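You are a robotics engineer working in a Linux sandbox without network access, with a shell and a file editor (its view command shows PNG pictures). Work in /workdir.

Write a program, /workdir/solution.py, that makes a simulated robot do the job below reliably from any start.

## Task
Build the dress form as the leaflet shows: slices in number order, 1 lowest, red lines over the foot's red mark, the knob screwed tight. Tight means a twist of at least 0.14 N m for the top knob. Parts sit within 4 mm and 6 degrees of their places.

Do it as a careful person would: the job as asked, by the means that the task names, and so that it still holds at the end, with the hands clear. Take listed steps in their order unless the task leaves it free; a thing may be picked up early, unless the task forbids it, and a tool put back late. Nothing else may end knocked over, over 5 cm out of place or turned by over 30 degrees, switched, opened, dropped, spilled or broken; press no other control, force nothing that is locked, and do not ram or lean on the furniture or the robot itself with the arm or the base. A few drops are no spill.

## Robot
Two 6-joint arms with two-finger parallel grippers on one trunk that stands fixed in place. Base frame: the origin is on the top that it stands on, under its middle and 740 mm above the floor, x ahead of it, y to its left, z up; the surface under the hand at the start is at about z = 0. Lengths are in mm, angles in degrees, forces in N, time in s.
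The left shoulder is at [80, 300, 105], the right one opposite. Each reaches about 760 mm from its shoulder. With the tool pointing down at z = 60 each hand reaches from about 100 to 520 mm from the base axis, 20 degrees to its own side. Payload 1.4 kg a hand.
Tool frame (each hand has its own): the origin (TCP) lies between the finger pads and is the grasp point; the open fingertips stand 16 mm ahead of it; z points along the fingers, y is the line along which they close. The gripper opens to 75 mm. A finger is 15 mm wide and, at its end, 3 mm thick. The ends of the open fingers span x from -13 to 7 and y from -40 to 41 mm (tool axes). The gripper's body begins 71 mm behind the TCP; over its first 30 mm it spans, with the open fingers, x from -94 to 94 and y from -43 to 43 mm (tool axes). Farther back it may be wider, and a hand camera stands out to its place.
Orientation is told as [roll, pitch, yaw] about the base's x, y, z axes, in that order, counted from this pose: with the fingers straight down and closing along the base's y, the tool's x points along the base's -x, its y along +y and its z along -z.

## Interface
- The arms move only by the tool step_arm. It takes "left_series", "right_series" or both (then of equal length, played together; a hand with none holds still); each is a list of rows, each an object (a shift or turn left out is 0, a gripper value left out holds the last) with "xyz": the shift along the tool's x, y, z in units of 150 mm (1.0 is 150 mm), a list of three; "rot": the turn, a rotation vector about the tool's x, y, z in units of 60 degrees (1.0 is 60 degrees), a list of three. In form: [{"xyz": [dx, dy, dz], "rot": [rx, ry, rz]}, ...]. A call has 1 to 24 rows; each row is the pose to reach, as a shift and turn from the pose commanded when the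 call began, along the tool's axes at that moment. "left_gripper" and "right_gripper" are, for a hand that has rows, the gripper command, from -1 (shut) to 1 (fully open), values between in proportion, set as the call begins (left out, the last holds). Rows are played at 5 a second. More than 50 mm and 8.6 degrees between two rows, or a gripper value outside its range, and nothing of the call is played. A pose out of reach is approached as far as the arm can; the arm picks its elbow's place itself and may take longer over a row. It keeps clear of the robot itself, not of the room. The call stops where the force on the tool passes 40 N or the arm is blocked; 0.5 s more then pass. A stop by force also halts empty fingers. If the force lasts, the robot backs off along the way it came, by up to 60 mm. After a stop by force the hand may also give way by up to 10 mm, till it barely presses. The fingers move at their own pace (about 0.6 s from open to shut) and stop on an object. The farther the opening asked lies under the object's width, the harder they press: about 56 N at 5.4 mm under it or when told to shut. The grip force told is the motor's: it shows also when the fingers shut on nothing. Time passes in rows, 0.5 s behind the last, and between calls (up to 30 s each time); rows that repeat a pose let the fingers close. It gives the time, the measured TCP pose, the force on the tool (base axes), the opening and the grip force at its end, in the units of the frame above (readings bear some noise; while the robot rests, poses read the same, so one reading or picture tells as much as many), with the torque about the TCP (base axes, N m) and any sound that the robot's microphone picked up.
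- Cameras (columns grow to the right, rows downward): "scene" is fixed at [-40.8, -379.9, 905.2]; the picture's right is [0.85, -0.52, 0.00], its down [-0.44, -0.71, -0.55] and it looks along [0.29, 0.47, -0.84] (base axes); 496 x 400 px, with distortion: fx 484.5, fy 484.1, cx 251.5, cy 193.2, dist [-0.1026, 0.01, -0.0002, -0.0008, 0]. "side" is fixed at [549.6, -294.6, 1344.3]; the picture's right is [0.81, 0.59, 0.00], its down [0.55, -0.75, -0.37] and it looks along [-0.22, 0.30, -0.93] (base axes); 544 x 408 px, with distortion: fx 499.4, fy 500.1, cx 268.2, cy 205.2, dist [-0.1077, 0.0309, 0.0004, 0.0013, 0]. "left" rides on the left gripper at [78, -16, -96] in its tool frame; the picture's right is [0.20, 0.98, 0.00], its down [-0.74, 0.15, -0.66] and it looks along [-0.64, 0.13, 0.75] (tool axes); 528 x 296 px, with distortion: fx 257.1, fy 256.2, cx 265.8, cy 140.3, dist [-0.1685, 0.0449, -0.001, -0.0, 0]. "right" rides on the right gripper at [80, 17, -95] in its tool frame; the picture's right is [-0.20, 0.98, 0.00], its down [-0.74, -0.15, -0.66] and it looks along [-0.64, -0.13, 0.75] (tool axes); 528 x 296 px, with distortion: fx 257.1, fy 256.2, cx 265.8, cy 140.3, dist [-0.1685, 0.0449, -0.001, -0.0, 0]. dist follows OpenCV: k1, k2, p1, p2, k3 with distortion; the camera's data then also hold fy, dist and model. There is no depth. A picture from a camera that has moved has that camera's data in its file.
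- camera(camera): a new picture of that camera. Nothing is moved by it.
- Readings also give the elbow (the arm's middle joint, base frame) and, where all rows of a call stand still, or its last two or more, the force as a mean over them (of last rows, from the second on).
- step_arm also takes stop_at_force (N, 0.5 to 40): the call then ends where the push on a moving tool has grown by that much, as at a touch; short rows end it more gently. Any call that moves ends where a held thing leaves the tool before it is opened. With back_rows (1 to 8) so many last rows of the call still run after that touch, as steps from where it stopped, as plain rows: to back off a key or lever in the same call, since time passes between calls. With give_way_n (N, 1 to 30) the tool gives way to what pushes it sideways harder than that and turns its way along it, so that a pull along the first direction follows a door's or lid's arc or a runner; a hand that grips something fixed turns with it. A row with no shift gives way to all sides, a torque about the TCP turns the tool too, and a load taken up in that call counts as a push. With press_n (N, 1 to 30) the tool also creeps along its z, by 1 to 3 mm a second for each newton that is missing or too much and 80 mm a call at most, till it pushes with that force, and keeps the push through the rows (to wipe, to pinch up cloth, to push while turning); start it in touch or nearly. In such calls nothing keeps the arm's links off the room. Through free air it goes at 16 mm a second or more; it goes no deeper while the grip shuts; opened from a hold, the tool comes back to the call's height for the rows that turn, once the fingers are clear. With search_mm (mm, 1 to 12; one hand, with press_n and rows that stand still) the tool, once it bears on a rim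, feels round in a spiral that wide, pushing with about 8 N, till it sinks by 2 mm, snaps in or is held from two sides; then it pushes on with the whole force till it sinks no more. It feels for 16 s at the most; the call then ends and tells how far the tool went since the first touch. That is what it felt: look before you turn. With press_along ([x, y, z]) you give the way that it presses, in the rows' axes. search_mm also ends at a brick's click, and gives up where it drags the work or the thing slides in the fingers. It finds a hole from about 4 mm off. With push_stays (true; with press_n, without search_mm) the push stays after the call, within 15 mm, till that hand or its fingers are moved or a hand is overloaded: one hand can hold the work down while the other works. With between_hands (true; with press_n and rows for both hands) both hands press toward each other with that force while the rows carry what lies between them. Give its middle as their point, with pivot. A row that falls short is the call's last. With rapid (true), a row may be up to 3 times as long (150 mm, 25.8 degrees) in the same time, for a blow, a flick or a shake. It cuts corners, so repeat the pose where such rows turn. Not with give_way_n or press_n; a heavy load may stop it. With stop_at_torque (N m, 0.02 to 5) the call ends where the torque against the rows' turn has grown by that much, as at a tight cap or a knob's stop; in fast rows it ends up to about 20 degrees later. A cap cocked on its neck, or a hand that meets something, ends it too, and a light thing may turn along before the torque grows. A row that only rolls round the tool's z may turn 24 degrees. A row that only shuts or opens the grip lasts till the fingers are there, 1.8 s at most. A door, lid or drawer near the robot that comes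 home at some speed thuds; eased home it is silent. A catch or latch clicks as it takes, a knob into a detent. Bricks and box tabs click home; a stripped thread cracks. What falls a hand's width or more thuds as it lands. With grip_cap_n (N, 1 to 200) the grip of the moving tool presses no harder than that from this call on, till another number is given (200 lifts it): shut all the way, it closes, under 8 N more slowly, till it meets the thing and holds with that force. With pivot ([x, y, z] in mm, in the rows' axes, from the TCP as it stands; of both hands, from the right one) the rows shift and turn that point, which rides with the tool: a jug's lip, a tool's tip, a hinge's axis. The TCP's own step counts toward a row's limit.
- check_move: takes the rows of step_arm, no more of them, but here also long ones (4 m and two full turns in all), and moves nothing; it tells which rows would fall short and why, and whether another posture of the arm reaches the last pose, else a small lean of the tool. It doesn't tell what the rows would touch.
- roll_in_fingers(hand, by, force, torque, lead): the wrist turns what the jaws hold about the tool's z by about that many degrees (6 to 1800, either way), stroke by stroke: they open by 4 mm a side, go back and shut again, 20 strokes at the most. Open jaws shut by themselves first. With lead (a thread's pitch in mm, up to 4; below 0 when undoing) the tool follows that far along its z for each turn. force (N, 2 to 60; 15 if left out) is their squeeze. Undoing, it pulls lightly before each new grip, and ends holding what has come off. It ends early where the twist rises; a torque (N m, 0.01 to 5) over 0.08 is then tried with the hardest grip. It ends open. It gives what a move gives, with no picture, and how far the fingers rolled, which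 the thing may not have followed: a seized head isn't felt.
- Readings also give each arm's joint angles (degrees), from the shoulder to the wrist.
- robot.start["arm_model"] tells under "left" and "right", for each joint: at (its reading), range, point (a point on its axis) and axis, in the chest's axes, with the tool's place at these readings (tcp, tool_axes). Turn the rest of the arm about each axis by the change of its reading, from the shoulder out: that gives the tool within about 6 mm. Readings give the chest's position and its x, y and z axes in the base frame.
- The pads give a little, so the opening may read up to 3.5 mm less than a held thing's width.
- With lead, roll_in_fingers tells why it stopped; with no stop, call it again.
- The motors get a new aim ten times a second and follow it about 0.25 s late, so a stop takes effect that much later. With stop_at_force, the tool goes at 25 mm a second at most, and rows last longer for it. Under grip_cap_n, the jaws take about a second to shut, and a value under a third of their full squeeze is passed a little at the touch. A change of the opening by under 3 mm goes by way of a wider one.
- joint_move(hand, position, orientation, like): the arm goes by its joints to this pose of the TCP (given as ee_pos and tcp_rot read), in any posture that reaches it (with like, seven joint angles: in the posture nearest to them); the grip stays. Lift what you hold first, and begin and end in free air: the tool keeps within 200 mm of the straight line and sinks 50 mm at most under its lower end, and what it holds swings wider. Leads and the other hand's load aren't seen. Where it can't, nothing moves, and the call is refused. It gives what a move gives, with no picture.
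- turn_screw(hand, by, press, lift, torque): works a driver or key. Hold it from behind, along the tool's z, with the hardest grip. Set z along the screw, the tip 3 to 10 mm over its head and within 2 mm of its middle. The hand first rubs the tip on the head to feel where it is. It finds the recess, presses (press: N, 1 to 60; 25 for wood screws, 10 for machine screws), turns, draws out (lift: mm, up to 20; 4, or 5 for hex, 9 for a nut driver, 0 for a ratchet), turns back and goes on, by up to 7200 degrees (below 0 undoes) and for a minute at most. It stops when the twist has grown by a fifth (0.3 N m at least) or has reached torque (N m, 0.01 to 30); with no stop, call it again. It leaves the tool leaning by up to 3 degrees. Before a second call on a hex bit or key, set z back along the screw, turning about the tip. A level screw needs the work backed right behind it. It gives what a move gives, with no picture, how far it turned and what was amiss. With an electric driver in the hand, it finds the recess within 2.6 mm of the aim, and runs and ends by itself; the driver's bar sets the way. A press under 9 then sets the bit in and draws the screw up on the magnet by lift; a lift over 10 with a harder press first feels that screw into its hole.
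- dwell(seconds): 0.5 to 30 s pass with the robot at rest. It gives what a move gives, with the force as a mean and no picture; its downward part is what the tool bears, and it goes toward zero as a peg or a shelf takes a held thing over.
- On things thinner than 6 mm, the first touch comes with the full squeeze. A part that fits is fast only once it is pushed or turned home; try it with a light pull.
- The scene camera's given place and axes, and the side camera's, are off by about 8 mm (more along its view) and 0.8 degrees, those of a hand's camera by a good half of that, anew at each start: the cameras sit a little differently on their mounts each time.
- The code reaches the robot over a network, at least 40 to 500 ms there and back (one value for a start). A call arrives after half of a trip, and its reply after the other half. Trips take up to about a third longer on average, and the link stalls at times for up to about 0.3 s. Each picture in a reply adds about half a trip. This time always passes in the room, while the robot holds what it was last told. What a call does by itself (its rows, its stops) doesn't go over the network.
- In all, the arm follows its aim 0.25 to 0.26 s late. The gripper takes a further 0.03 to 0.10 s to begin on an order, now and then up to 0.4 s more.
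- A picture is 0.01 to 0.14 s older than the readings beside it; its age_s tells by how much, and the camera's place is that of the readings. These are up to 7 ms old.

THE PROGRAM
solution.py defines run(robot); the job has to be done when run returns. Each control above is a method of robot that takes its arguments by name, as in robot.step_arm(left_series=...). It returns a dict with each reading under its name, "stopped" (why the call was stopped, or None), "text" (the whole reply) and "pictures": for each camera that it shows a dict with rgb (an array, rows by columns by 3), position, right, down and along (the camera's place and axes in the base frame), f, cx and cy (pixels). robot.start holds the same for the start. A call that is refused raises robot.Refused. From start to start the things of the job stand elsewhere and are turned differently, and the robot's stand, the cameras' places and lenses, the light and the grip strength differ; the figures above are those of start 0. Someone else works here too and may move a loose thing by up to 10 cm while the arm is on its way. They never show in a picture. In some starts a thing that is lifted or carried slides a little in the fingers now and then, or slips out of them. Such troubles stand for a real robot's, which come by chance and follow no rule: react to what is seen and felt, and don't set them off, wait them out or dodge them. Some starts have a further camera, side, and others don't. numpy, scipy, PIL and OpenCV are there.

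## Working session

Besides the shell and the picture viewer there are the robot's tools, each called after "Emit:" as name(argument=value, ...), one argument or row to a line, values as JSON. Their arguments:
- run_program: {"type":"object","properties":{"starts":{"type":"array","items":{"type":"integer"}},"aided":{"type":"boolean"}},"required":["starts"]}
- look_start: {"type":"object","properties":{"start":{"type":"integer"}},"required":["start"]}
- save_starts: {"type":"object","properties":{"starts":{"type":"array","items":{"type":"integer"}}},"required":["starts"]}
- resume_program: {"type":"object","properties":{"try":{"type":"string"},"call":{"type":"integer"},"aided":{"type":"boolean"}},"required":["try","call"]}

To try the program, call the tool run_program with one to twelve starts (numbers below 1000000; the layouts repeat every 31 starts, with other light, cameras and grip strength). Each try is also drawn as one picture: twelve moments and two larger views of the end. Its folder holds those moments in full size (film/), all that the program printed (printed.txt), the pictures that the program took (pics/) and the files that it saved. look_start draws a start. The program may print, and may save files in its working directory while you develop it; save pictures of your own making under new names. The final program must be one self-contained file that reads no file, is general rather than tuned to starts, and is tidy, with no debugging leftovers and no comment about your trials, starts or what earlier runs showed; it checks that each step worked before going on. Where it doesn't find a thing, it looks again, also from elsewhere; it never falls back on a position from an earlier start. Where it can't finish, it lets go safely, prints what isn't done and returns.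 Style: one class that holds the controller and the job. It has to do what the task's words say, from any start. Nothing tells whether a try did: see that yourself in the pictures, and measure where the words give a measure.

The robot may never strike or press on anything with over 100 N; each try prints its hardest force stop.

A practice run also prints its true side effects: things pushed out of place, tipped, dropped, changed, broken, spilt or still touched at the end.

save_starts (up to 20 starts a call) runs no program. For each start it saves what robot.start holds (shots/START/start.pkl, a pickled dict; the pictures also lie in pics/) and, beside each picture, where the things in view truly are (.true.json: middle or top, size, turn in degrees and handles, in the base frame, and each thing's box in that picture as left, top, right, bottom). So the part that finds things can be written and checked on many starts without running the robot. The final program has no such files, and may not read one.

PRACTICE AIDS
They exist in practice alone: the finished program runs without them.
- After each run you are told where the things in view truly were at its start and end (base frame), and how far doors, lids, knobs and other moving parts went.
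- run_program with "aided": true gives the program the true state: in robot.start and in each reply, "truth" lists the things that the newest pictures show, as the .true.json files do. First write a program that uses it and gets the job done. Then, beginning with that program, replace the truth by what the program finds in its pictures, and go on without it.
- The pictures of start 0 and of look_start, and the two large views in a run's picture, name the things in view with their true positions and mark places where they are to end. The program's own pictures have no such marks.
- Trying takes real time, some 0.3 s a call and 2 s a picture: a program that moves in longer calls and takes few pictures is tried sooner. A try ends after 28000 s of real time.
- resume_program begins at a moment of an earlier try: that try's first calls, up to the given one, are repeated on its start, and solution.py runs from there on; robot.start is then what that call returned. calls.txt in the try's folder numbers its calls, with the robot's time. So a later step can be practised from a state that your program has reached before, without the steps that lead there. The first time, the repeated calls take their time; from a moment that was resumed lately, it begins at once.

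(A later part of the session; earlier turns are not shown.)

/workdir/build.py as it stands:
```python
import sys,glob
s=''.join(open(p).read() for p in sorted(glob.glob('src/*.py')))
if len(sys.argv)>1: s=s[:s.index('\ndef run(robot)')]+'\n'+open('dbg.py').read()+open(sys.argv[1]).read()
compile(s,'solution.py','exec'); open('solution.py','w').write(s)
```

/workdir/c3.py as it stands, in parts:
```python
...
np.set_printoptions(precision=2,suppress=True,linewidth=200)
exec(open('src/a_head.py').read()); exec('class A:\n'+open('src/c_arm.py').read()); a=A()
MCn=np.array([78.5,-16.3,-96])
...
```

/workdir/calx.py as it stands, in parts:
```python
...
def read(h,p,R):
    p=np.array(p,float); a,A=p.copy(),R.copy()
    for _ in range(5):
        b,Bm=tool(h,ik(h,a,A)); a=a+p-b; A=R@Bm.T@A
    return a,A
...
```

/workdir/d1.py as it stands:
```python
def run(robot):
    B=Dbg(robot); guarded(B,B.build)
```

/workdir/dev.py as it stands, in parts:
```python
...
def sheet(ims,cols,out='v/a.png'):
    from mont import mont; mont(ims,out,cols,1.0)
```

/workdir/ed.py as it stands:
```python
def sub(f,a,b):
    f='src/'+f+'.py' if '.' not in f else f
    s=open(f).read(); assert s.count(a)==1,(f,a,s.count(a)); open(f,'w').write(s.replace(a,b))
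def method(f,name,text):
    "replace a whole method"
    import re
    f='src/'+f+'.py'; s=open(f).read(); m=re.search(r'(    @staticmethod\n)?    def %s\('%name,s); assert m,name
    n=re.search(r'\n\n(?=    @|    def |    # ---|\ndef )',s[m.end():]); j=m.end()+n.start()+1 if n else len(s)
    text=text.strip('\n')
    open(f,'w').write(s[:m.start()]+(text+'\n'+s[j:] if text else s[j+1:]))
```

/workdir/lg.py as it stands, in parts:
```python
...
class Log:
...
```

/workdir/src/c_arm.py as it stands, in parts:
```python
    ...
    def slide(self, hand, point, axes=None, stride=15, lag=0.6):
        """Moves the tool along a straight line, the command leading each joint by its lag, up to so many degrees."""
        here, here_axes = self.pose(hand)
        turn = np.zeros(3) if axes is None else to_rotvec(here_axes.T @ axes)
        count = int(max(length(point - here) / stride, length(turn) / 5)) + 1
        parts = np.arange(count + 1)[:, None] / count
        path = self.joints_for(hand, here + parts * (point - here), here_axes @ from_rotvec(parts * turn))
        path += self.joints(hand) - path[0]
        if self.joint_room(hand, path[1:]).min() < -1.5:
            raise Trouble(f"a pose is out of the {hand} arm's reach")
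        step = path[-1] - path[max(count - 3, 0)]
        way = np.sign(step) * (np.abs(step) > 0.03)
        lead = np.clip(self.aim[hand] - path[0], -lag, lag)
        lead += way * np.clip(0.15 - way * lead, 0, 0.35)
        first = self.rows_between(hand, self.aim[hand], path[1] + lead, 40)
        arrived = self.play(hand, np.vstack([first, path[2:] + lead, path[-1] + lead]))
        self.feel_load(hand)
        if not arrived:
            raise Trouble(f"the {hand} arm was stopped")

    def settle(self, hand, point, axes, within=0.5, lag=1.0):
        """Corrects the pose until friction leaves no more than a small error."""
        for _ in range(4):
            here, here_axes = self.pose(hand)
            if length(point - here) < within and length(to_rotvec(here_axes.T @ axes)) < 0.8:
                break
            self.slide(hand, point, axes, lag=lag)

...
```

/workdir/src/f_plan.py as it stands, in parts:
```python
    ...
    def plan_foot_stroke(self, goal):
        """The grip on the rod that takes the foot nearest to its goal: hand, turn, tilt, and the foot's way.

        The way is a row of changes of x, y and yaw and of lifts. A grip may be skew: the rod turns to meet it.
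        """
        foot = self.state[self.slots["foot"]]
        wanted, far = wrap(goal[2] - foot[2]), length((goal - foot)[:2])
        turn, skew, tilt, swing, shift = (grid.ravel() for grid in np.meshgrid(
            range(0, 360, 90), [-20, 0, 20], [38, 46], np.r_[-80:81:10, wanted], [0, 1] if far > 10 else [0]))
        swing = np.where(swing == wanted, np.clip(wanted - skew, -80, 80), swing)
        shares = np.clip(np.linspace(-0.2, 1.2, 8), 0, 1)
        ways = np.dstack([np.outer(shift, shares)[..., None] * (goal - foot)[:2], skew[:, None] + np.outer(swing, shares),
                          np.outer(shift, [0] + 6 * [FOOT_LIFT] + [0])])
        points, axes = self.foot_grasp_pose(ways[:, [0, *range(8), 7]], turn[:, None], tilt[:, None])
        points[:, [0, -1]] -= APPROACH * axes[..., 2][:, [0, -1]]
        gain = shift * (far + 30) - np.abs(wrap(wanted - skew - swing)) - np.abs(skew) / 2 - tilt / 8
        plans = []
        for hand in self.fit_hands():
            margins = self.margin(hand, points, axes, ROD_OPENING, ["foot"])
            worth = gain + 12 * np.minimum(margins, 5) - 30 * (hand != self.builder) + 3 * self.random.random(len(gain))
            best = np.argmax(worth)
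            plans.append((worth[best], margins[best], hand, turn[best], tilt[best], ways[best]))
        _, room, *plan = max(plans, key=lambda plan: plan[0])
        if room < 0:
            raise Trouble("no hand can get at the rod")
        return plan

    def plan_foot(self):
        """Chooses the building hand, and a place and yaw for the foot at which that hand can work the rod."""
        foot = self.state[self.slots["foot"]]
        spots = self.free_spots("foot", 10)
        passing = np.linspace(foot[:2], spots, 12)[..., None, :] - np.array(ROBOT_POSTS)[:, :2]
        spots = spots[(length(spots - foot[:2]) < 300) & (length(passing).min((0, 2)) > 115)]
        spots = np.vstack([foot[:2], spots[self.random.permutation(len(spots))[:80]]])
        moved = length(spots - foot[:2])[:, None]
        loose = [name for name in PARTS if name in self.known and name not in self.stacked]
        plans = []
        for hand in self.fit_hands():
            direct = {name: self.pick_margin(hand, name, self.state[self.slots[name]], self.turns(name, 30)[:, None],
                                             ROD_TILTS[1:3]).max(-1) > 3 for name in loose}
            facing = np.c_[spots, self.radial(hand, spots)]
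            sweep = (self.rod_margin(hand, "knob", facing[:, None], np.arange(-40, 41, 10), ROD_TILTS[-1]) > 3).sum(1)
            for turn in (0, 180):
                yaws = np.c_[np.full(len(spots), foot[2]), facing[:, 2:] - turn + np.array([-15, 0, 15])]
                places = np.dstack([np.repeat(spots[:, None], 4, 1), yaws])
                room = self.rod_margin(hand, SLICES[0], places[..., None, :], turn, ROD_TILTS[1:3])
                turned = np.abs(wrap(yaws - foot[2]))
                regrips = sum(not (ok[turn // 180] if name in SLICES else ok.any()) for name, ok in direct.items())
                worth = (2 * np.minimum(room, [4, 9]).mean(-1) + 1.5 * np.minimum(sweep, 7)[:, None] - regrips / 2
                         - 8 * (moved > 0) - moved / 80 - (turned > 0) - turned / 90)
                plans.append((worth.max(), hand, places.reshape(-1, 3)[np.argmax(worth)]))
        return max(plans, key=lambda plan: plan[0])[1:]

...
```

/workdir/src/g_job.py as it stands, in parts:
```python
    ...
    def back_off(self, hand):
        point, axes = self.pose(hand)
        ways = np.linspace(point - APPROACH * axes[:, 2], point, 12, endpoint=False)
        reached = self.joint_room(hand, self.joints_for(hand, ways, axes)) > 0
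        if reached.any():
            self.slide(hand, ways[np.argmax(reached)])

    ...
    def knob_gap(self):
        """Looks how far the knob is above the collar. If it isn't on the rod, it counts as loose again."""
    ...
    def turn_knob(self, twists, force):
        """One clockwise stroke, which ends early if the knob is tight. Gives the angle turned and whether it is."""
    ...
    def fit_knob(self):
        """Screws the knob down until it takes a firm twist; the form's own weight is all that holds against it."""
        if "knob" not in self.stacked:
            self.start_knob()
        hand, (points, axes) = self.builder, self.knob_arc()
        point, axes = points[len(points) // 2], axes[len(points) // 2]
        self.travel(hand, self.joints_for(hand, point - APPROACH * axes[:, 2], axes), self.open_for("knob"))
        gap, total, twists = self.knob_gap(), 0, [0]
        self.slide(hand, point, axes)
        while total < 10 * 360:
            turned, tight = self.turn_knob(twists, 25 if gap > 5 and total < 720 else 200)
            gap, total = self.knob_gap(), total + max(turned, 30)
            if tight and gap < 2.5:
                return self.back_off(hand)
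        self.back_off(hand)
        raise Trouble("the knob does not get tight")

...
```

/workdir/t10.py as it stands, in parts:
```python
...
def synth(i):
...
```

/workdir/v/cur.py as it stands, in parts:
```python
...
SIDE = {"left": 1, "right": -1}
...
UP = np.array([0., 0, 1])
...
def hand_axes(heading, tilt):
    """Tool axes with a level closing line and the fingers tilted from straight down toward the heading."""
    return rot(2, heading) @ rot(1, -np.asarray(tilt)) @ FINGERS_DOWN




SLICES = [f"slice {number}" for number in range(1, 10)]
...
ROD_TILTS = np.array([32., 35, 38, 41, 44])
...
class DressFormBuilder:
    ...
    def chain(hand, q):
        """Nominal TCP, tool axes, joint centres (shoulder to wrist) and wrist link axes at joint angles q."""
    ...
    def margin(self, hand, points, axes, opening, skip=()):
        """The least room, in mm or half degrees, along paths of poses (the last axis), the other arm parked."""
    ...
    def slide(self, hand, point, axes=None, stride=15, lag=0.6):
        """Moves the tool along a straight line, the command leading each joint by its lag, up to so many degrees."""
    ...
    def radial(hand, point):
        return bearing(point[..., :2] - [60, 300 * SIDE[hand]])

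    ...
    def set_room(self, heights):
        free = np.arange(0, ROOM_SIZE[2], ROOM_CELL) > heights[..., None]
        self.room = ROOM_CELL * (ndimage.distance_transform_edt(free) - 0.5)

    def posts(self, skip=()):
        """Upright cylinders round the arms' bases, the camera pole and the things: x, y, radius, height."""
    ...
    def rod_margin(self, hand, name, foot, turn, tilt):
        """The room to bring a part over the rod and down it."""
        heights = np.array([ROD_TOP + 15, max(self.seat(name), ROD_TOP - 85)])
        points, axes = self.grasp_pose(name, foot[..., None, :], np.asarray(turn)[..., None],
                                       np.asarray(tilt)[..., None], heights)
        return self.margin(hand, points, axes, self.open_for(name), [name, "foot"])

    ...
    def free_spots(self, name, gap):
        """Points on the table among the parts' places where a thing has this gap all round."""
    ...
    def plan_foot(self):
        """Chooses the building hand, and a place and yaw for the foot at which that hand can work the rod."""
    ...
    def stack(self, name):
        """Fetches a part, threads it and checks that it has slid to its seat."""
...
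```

```bash
cd /workdir && cat t12.py; python3 - <<'E'
from t10 import *
for i in (12,5,24):
    B,T=synth(i); print(i,T['foot'],B.plan_foot())
    foot=B.state[B.slots['foot']]
    for h in SIDE:
        print(h,'radial',B.radial(h,foot))
        for tilt in (25,32,38,46,55,65,75):
            heads=B.radial(h,foot)+np.arange(-90,91,15)
            P=foot*[1,1,0]+215*UP; A=hand_axes(heads,tilt)
            pts=np.stack([P-60*A[:,:,2],P+0*A[:,:,2],P+42*UP+0*A[:,:,2]],1)
            print(tilt,B.margin(h,pts,A[:,None],48,['foot']).round(0))
E
```

```text
from dev import *
def why(B,hand,name,place,turn,tilt):
    point,axes=B.grasp_pose(name,place,turn,tilt); back=-APPROACH*axes[:,2]; out=[]
    for k,p in enumerate((point,point+back/3,point+back,point+APPROACH*UP)):
        q=B.joints_for(hand,p,axes); c,r=B.balls(hand,q,B.open_for(name)); posts=B.posts([name])
        across=np.maximum(length(c[:,None,:2]-posts[:,:2])-posts[:,2],0); above=np.maximum(c[:,None,2]-posts[:,3],0); tp=np.hypot(across,above)-r[:,None]; tp[-9:,0 if hand=='left' else 1]=999
        b,j=np.unravel_index(tp.argmin(),tp.shape)
        room=ndimage.map_coordinates(B.room,((c-ROOM_CORNER)/8).T,order=1,mode='nearest')-r
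        far,fr=B.balls(B.other(hand),PARKED,75); big=fr>18
        oth=(length(c[:,None]-far[big])-fr[big]).min(-1)-r-25
        slf=(length(c[:-9,None]-c[None,-5:])-r[-5:]).min(-1)-r[:-9]-5
        out+=[(tp.min(),'p%d post ball %d %s %s'%(k,b,c[b].round(),posts[j].round())),(room.min(),'p%d room ball %d %s'%(k,room.argmin(),c[room.argmin()].round())),(oth.min(),'other'),(slf.min(),'p%d self %d'%(k,slf.argmin())),(2*(B.joint_room(hand,q)-2),'p%d joint %s'%(k,q.round()))]
    return '%.0f %s'%min(out)
if __name__=='__main__':
  from t10 import synth
  for i in map(int,sys.argv[1:]):
    B,T=synth(i); h,f=B.plan_foot(); B.builder=h; B.put('foot',f,[.5]*3)
    for n in PARTS:
        if n in T:
            tu=B.turns(n,30); M=np.array([B.pick_margin(hh,n,T[n],tu[:,None],TABLE_TILTS) for hh in SIDE]); a,b,c=np.unravel_index(M.argmax(),M.shape)
            if M.max()<2: hh=list(SIDE)[a]; print(i,n,T[n].round(),hh,'rel %d tilt %d r %d:'%(wrap(T[n][2]+tu[b]-B.radial(hh,T[n])),TABLE_TILTS[c],length(T[n][:2]-[60,300*SIDE[hh]])),why(B,hh,n,T[n],tu[b],TABLE_TILTS[c]),flush=True)
        B.stacked.append(n)
12 [ 119.  153. -162.] ('left', array([ 119.  ,  153.  , -248.13]))
left radial -68.13142081462748
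25 [-167. -158. -147. -135. -125. -118. -115. -118. -125. -135. -147. -158. -167.]
32 [-175. -165. -153. -139. -123. -110. -105. -110. -123. -139. -153. -165. -175.]
38 [-182. -172. -161. -146. -128. -107.    4. -107. -128. -146. -161. -172. -182.]
46 [-191. -183. -173. -162. -146. -118.  -14. -118. -146. -162. -173. -183. -191.]
55 [-199. -192. -186. -181. -177. -176. -247. -176. -177. -181. -186. -192. -199.]
65 [-206. -201. -197. -197. -202. -219. -242. -219. -202. -197. -197. -201. -206.]
75 [-216. -211. -205. -205. -212. -225. -235. -225. -212. -205. -205. -211. -216.]
right radial 82.57940663411867
25 [-258. -258. -258. -258. -258. -258. -258. -258. -258. -258. -258. -258. -258.]
32 [-258. -258. -258. -258. -258. -258. -236. -258. -258. -258. -258. -258. -258.]
38 [-258. -258. -258. -258.  -20.   -8.   29.   33.   17. -258. -258. -258. -258.]
46 [-258. -258. -258.  -40.  -29.   -9.   29.   51.   51.   21. -258. -258. -258.]
55 [-258. -258. -112.  -48.  -35.   -9.   27.   51.   71.   49. -112. -258. -258.]
65 [-258. -258.  -42.  -48.  -38.  -16.   32.   57.   72.   61.    8. -258. -258.]
75 [-258. -258.  -42.  -48.  -40.  -18.   35.   65.   71.   43.   23. -258. -258.]
5 [189. 221. -14.] ('left', array([236., 228., -14.]))
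left radial -31.483431891208678
25 [-169. -159. -149. -137. -127. -119. -116. -119. -127. -137. -149. -159. -169.]
32 [-177. -167. -156. -142. -127. -113. -107. -113. -127. -142. -156. -167. -177.]
38 [-183. -175. -164. -151. -133. -111.    1. -111. -133. -151. -164. -175. -183.]
46 [-192. -185. -177. -167. -154. -130.  -21. -130. -154. -167. -177. -185. -192.]
55 [-200. -194. -190. -186. -186. -194. -245. -194. -186. -186. -190. -194. -200.]
65 [-207. -202. -199. -200. -206. -223. -239. -223. -206. -200. -199. -202. -207.]
75 [-217. -213. -208. -207. -213. -225. -233. -225. -213. -207. -208. -213. -217.]
right radial 76.09320904454354
25 [-258. -258. -258. -258. -258. -258. -258. -258. -258. -258. -258. -258. -258.]
32 [-258. -258. -258. -258. -258. -258. -258. -258. -258. -258. -258. -258. -258.]
38 [-258. -258. -258. -258. -258. -258. -258. -258. -258. -258. -258. -258. -258.]
46 [-258. -258. -258. -258. -258. -258.   23. -258. -258. -258. -258. -258. -258.]
55 [-258. -258. -258. -258.    9.   22.   31.   40.   50. -258. -258. -258. -258.]
65 [-258. -258. -258.  -22.   -7.   21.   39.   51.   56.   60. -258. -258. -258.]
75 [-258. -258.  -45.  -40.  -23.   16.   49.   53.   56.   51.   27. -258. -258.]
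24 [160. 144. -42.] ('left', array([160., 144., -42.]))
left radial -57.33908727832619
25 [-163. -152. -140. -128. -118. -111. -109. -111. -118. -128. -140. -152. -163.]
32 [-171. -158. -144. -128. -113.   -2.    2.   -2. -113. -128. -144. -158. -171.]
38 [-178. -165. -149. -132. -112.    5.   12.    5. -112. -132. -149. -165. -178.]
46 [-187. -175. -160. -142. -118.    9.   13.    9. -118. -142. -160. -175. -187.]
55 [-196. -185. -174. -160. -139. -104.  -15. -104. -139. -160. -174. -185. -196.]
65 [-204. -196. -188. -181. -175. -170. -251. -170. -175. -181. -188. -196. -204.]
75 [-214. -205. -199. -197. -200. -216. -244. -216. -200. -197. -199. -205. -214.]
right radial 77.30733445488212
25 [-258. -258. -258. -258. -258. -258. -258. -258. -258. -258. -258. -258. -258.]
32 [-258. -258. -258. -258. -258. -245.    4. -245. -258. -258. -258. -258. -258.]
38 [-258. -258. -258. -258.   -6.   19.   38.   33.   18. -258. -258. -258. -258.]
46 [-258. -258. -258.  -14.  -15.   16.   54.   66.   51.   21. -258. -258. -258.]
55 [-258. -258. -112.  -37.  -25.   15.   53.   72.   71.   49. -112. -258. -258.]
65 [-258. -258.  -42.  -48.  -35.   12.   55.   71.   72.   61.    8. -258. -258.]
75 [-258. -258.  -40.  -48.  -40.    5.   61.   69.   71.   43.   23. -258. -258.]
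```

View /workdir/runs/016_start12/film.png

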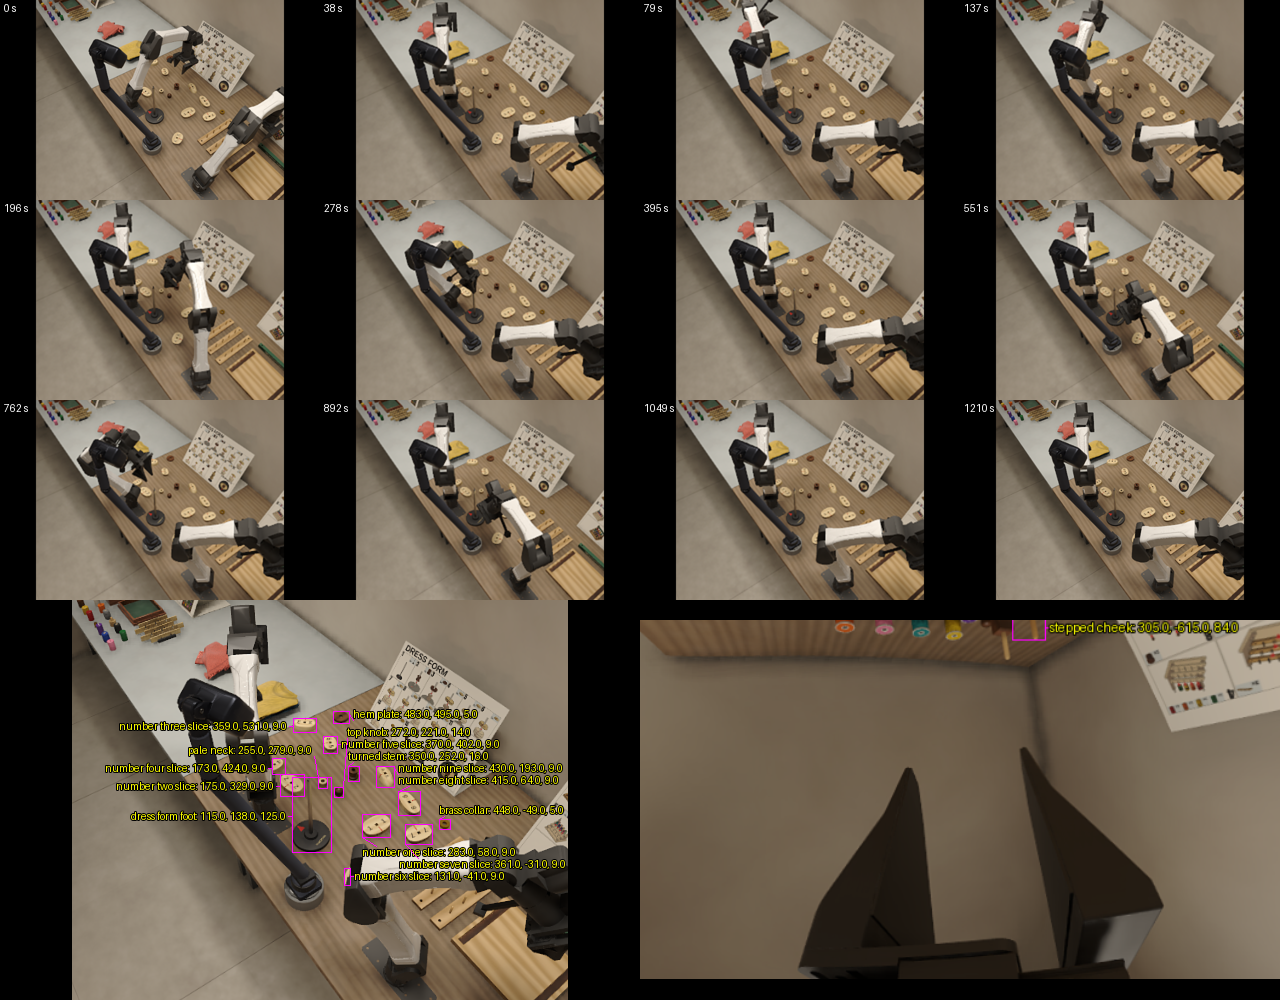

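```bash
cd /workdir && python3 - <<'E'
from t10 import *
ims=[]
for i in (12,5,24,6):
    B,T=synth(i); im=np.full((700,900,3),255,np.uint8)
    px=lambda p:(int(600-p[1]),int(620-p[0]))
    for gap,c in((3,(200,255,200)),(10,(0,200,0))):
        for s in B.free_spots('foot',gap): cv2.circle(im,px(s),4,c,-1)
    for p in B.posts(): cv2.circle(im,px(p),int(p[2]),(0,0,0),1)
    for n in T: cv2.putText(im,n[:2]+n[-1],px(T[n]),0,.5,(0,0,255))
    for r in(220,420):
        for s in(1,-1): cv2.circle(im,px([60,300*s]),r,(255,0,0),1)
    ims.append(cv2.resize(im,None,fx=.75,fy=.75,interpolation=cv2.INTER_AREA))
sheet(ims,2)
B,T=synth(3)
for n in T: B.known.discard(n)
B.set_room(np.full(B.table.shape,-100.))
for r in range(150,520,20):
    f=np.array([60+r*.8,300-r*.6,-36.87]); 
    print(r,B.rod_margin('left',SLICES[0],f,0,ROD_TILTS).round(),B.rod_margin('left',SLICES[0],f,20,ROD_TILTS).round(),(B.rod_margin('left','knob',f,np.arange(-40,41,10),ROD_TILTS[:,None])>3).sum(1))
E
```

```text
150 [-106.   -1.    4.    9.    6.] [-112. -108. -105.   -2.    1.] [0 0 1 3 3]
170 [-1.  4. 10. 15. 12.] [-107. -102.    2.    6.   10.] [0 1 3 5 5]
190 [ 3.  9. 15. 20. 22.] [-102.    3.    8.   12.   17.] [1 3 5 5 7]
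210 [ 7. 13. 19. 25. 30.] [ 2.  7. 12. 18. 23.] [3 5 7 7 7]
230 [10. 17. 23. 29. 36.] [ 5. 11. 17. 23. 28.] [5 7 7 7 9]
250 [13. 20. 27. 33. 40.] [ 8. 14. 20. 27. 33.] [5 7 7 9 9]
270 [15. 22. 30. 37. 44.] [10. 17. 23. 30. 37.] [7 7 9 9 9]
290 [17. 24. 32. 40. 47.] [12. 19. 26. 33. 40.] [7 7 9 9 9]
310 [17. 26. 34. 42. 50.] [12. 20. 28. 35. 43.] [7 7 9 9 9]
330 [17. 26. 35. 43. 52.] [12. 20. 29. 37. 45.] [7 7 9 9 9]
350 [17. 26. 35. 44. 53.] [11. 20. 29. 38. 46.] [7 7 9 9 9]
370 [15. 25. 35. 45. 54.] [ 9. 19. 28. 38. 47.] [5 7 9 9 9]
390 [11. 23. 34. 44. 54.] [ 5. 16. 27. 37. 47.] [5 7 9 9 9]
410 [ 5. 19. 31. 43. 53.] [-103.   12.   24.   35.   46.] [3 5 7 9 9]
430 [-241.   12.   27.   40.   52.] [-258.    3.   19.   32.   44.] [0 3 7 7 9]
450 [-258. -249.   20.   35.   49.] [-258. -258.    9.   26.   40.] [0 0 5 7 9]
470 [-258. -258. -258.   28.   44.] [-258. -258. -258.   16.   34.] [0 0 0 5 7]
490 [-258. -258. -258. -258.   36.] [-258. -258. -258. -258.   22.] [0 0 0 0 5]
510 [-258. -258. -258. -258. -258.] [-258. -258. -258. -258. -258.] [0 0 0 0 0]
```

View /workdir/v/a.png

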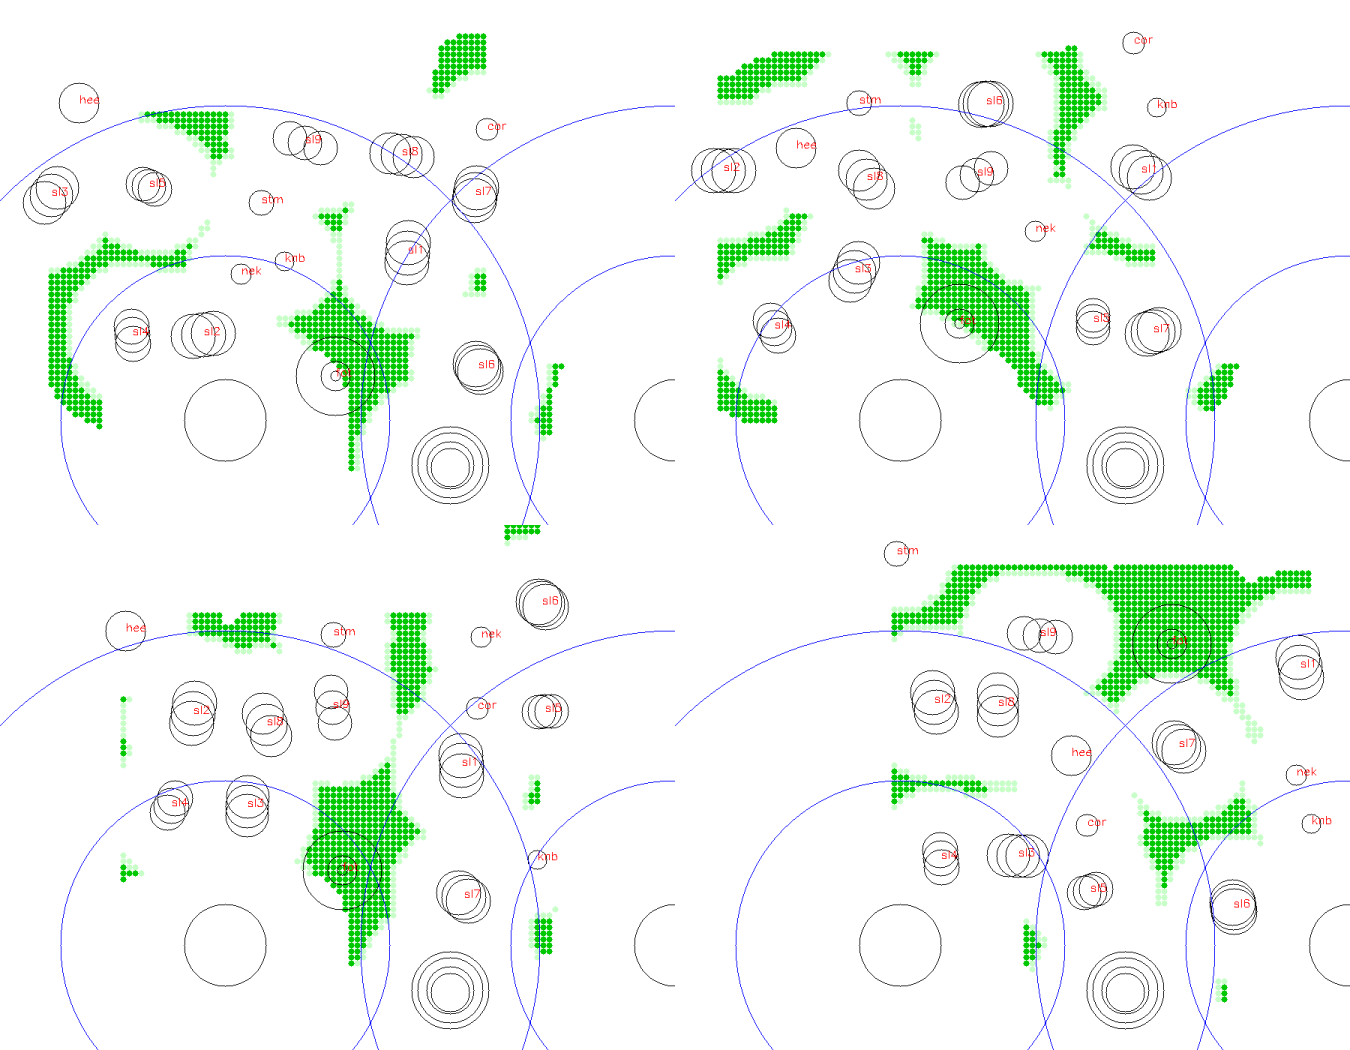

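```bash
cd /workdir && python3 - <<'E'
from ed import *
sub('src/f_plan.py','''                worth = (2 * np.minimum(room, [4, 9]).mean(-1) + 1.5 * np.minimum(sweep, 7)[:, None] - regrips / 2
                         - 8 * (moved > 0) - moved / 80 - (turned > 0) - turned / 90)''','''                worth = (2 * np.minimum(room, [8, 14]).mean(-1) + 1.5 * np.minimum(sweep, 7)[:, None] - regrips / 2
                         - 6 * (moved > 0) - moved / 60 - 2 * (turned > 0) - turned / 90)''')
sub('src/f_plan.py','[-20, 0, 20], [38, 46],','[-18, 0, 18], [38, 46, 60],')
sub('src/g_job.py','''        gap, total, twists = self.knob_gap(), 0, [0]
        self.slide(hand, point, axes)
        while total < 10 * 360:
            turned, tight = self.turn_knob(twists, 25 if gap > 5 and total < 720 else 200)
            gap, total = self.knob_gap(), total + max(turned, 30)
            if tight and gap < 2.5:
                return self.back_off(hand)
''','''        gap, total, twists = self.knob_gap(), 0, [0]
        self.slide(hand, point, axes)
        while total < 9 * 360:
            turned, tight = self.turn_knob(twists, 25 if gap > 5.5 and total < 540 else 200)
            gap, total = self.knob_gap(), total + (1000 if tight else max(turned, 30))
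            if tight and gap < 4:
                return self.back_off(hand)
''')
E
(FOOT=1 timeout 560 python3 t10.py $(seq 0 2 30) > /tmp/a.txt & FOOT=1 timeout 560 python3 t10.py $(seq 1 2 30) > /tmp/b.txt; wait; sort -n /tmp/a.txt /tmp/b.txt | paste - -)
python3 - <<'E'
from lg import *
np.set_printoptions(precision=2,suppress=True,linewidth=200)
L=Log('017_start3'); B=L.B; p=None
for n,c in L.C.items():
    r=c[3]
    if 'aim' not in r: continue
    if p is not None and n<560 and np.abs(r['aim']-p['aim']).max()<2.5 and r['by']=='slide': print(n,'da',r['aim']-p['aim'],'dq',r['q']-p['q'],'lag',r['aim']-r['q'],'dp',B.chain('left',r['q'])[0]-B.chain('left',p['q'])[0])
    p=r
E
```

```text
0 l r 331  [l 0 -80] [l 0 -30] arc 13	1 r r 388  [r 0 35] arc 13
2 r r 421  [r 0 -24] arc 13	3 l r 273  [l 0 44s] arc 13
4 l r 334  [l 0 -40] [l 0 -24] arc 13	5 l r 200  [r 55 0] arc 11
6 r r 408  [r 62 0] arc 13	7 l r 370  [l 0 98s] [l 0 20] arc 13
8 l r 286  [l 0 30] [l 0 30] arc 13	9 r r 358  arc 13
10 l r 259  [l 0 -30] [l 0 -34s] arc 13	11 l r 377  [l 0 -98s] [l 0 -27] arc 13
12 l r 193  [r 35 -40] [r 0 0] [r 0 0] [r 0 0] [r 0 0] [r 0 0] arc 9	13 l r 287  [l 0 -43s] arc 13
14 l r 321  arc 13	15 l r 429  [l 0 -51] arc 13
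16 l r 386  [l 0 32] arc 13	17 l r 383  [l 0 28] arc 13
18 l r 285  [l 0 -43s] arc 13	19 l r 304  arc 13
20 l r 402  [l 0 98s] [l 0 28] arc 13	21 l r 283  arc 13
22 l r 288  arc 13	23 l r 435  [l 27 -70] [l 0 -37] arc 13
24 l r 185  [l 0 -15] arc 9	25 l r 308  [l 0 36s] arc 13
26 l r 307  [l 0 -70] [l 0 -28] arc 13	27 l r 369  [l 0 25] arc 13
28 l r 350  [l 0 38] arc 13	29 l r 316  [l 0 35] arc 13
30 r r 356  [r 0 25s] arc 13	
517 da [ 0.59 -0.39 -0.38  0.35  0.37  0.64] dq [ 0.45 -0.34  0.   -0.04  0.11  0.46] lag [ 0.58 -0.16 -0.2   0.6   0.25  0.67] dp [-1.1 -1.5  1.1]
518 da [ 0.24 -0.03 -0.05  0.4   0.1   0.16] dq [ 0.29 -0.16  0.06  0.04  0.09  0.3 ] lag [ 0.54 -0.03 -0.31  0.96  0.27  0.54] dp [-0.8 -0.3  0.2]
519 da [-0.39  0.31 -0.11  0.36  0.01 -0.49] dq [-0.23  0.47 -0.22  0.7   0.05 -0.35] lag [ 0.37 -0.19 -0.21  0.61  0.22  0.4 ] dp [ 0.5  2.9 -0.9]
520 da [ 0.09 -0.32  0.41 -0.67 -0.39  0.24] dq [ 0.36 -0.18  0.08 -0.34  0.05  0.6 ] lag [ 0.1  -0.33  0.13  0.28 -0.22  0.03] dp [-0.9 -2.1  0.5]
527 da [-0.02 -0.17  0.6  -0.35 -0.27 -0.04] dq [ 0.24 -0.04  0.67 -0.53  0.02  0.03] lag [-0.22 -0.44  0.71 -0.43 -0.28 -0.37] dp [ 0.3 -1.4 -2.5]
528 da [-0.25 -0.13 -0.41  0.53 -0.13 -0.07] dq [-0.31 -0.39  0.23  0.05 -0.07 -0.26] lag [-0.17 -0.18  0.07  0.04 -0.34 -0.19] dp [-0.8  2.1  0.4]
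529 da [-0.05  0.58 -0.51  0.24 -0.06  0.52] dq [-0.11  0.28 -0.31  0.06 -0.29  0.5 ] lag [-0.11  0.12 -0.13  0.22 -0.11 -0.16] dp [ 0.6 -1.1  0.3]
530 da [ 0.32 -0.   -0.03  0.08  0.49 -0.33] dq [ 0.16 -0.01 -0.01 -0.    0.17 -0.37] lag [ 0.05  0.13 -0.15  0.3   0.21 -0.12] dp [-0.   0.   0.1]
543 da [-0.13  0.16  0.02 -0.56  0.02  0.3 ] dq [-0.16  0.07  0.21 -0.99  0.01  0.23] lag [-0.25  0.59 -0.01 -0.05 -0.15  0.06] dp [ 2.7  0.3 -0.4]
551 da [-0.13  0.03 -0.3  -0.19  0.62  0.39] dq [-0.57 -0.15 -0.   -0.25  0.    0.04] lag [ 0.13 -0.18 -0.28 -0.32  0.43  0.11] dp [1.7 2.1 1.2]
552 da [ 0.4   0.51 -0.13  0.41  0.28 -0.  ] dq [ 0.4   0.43 -0.13  0.17  0.59  0.06] lag [ 0.13 -0.1  -0.27 -0.08  0.11  0.04] dp [ 0.6 -0.6 -1.5]
553 da [ 0.11 -0.31 -0.02 -0.17 -0.58 -0.26] dq [ 0.23 -0.2   0.02 -0.12 -0.29 -0.19] lag [ 0.   -0.22 -0.31 -0.14 -0.17 -0.02] dp [-1.  -1.5  1. ]
554 da [-0.3  -0.06 -0.03  0.01 -0.02  0.31] dq [-0.4  -0.05 -0.06  0.04 -0.28  0.38] lag [ 0.1  -0.23 -0.28 -0.17  0.08 -0.1 ] dp [0.2 0.8 0.5]
556 da [ 0.02 -0.59  2.16 -1.44 -0.28 -0.13] dq [ 0.06 -0.63  2.21 -1.69 -0.16 -0.41] lag [ 0.01 -0.07 -0.15  0.03 -0.13 -0.02] dp [ 0.6 -0.8 -7. ]
557 da [-0.19  0.3  -0.3   0.37  0.02  0.46] dq [-0.23  0.1  -0.04  0.06  0.01  0.35] lag [ 0.05  0.13 -0.41  0.34 -0.12  0.09] dp [ 0.5  0.7 -0.3]
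```

```bash
cd /workdir && python3 - <<'E'
from ed import *
sub('src/f_plan.py','np.arange(-40, 41, 10), ROD_TILTS[-1]) > 3).sum(1)','np.arange(-40, 41, 10), ROD_TILTS[2]) > 3).sum(1)')
sub('src/f_plan.py','1.5 * np.minimum(sweep, 7)[:, None]','1.5 * np.minimum(sweep, 8)[:, None]')
sub('src/f_plan.py','[:80]])','[:120]])')
sub('src/c_arm.py','''        way = np.sign(step) * (np.abs(step) > 0.03)
        lead = np.clip(self.aim[hand] - path[0], -lag, lag)
        lead += way * np.clip(0.15 - way * lead, 0, 0.35)
''','''        lead = np.clip(self.aim[hand] - path[0], -lag, lag)
        lead += np.clip(step / 0.7, -1, 1) * np.clip(0.15 - np.sign(step) * lead, 0, 0.35)
''')
sub('src/c_arm.py','within=0.5, lag=1.0','within=0.7, lag=1.0')
E
(FOOT=1 timeout 560 python3 t10.py 12 12 5 24 6 2 > /tmp/a.txt & FOOT=1 timeout 560 python3 t10.py 15 23 10 20 1 3 > /tmp/b.txt; wait; sort -n /tmp/a.txt /tmp/b.txt | paste - -)
```

```text
1 r r 388  [r 0 35] arc 13	2 l r 356  [l 0 24] arc 13
3 l r 273  [l 0 44s] arc 13	5 l r 211  [r 60 0] arc 11
6 r r 408  [r 62 0] arc 13	10 l r 259  [l 0 -30] [l 0 -34s] arc 13
12 l r 261  [r 103 -60] arc 13	12 l r 261  [r 103 -60] arc 13
15 r r 326  [r 0 37] arc 13	20 r r 365  [r 0 49s] arc 13
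23 l r 435  [l 27 -70] [l 0 -37] arc 13	24 l r 264  [l 79 0] arc 13Traceback (most recent call last):
  File "<stdin>", line 4, in <module>
  File "/workdir/ed.py", line 3, in sub
    s=open(f).read(); assert s.count(a)==1,(f,a,s.count(a)); open(f,'w').write(s.replace(a,b))
                             ^^^^^^^^^^^^^
AssertionError: ('src/f_plan.py', '[:80]])', 0)
```

```bash
cd /workdir && python3 - <<'E'
from ed import *
sub('src/f_plan.py','(len(spots))[:80]]])','(len(spots))[:120]]])') if '(len(spots))[:80]]])' in open('src/f_plan.py').read() else print([l for l in open('src/f_plan.py') if 'permutation' in l])
sub('src/c_arm.py','''        way = np.sign(step) * (np.abs(step) > 0.03)
        lead = np.clip(self.aim[hand] - path[0], -lag, lag)
        lead += way * np.clip(0.15 - way * lead, 0, 0.35)
''','''        lead = np.clip(self.aim[hand] - path[0], -lag, lag)
        lead += np.clip(step / 0.7, -1, 1) * np.clip(0.15 - np.sign(step) * lead, 0, 0.35)
''')
sub('src/c_arm.py','within=0.5, lag=1.0','within=0.7, lag=1.0')
E
grep -n "permutation" src/f_plan.py; python3 build.py d1.py; free -m
```

```text
131:        spots = np.vstack([foot[:2], spots[self.random.permutation(len(spots))[:120]]])
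               total        used        free      shared  buff/cache   available
Mem:            3984         324        3510          13         371        3659
Swap:              0           0           0
```

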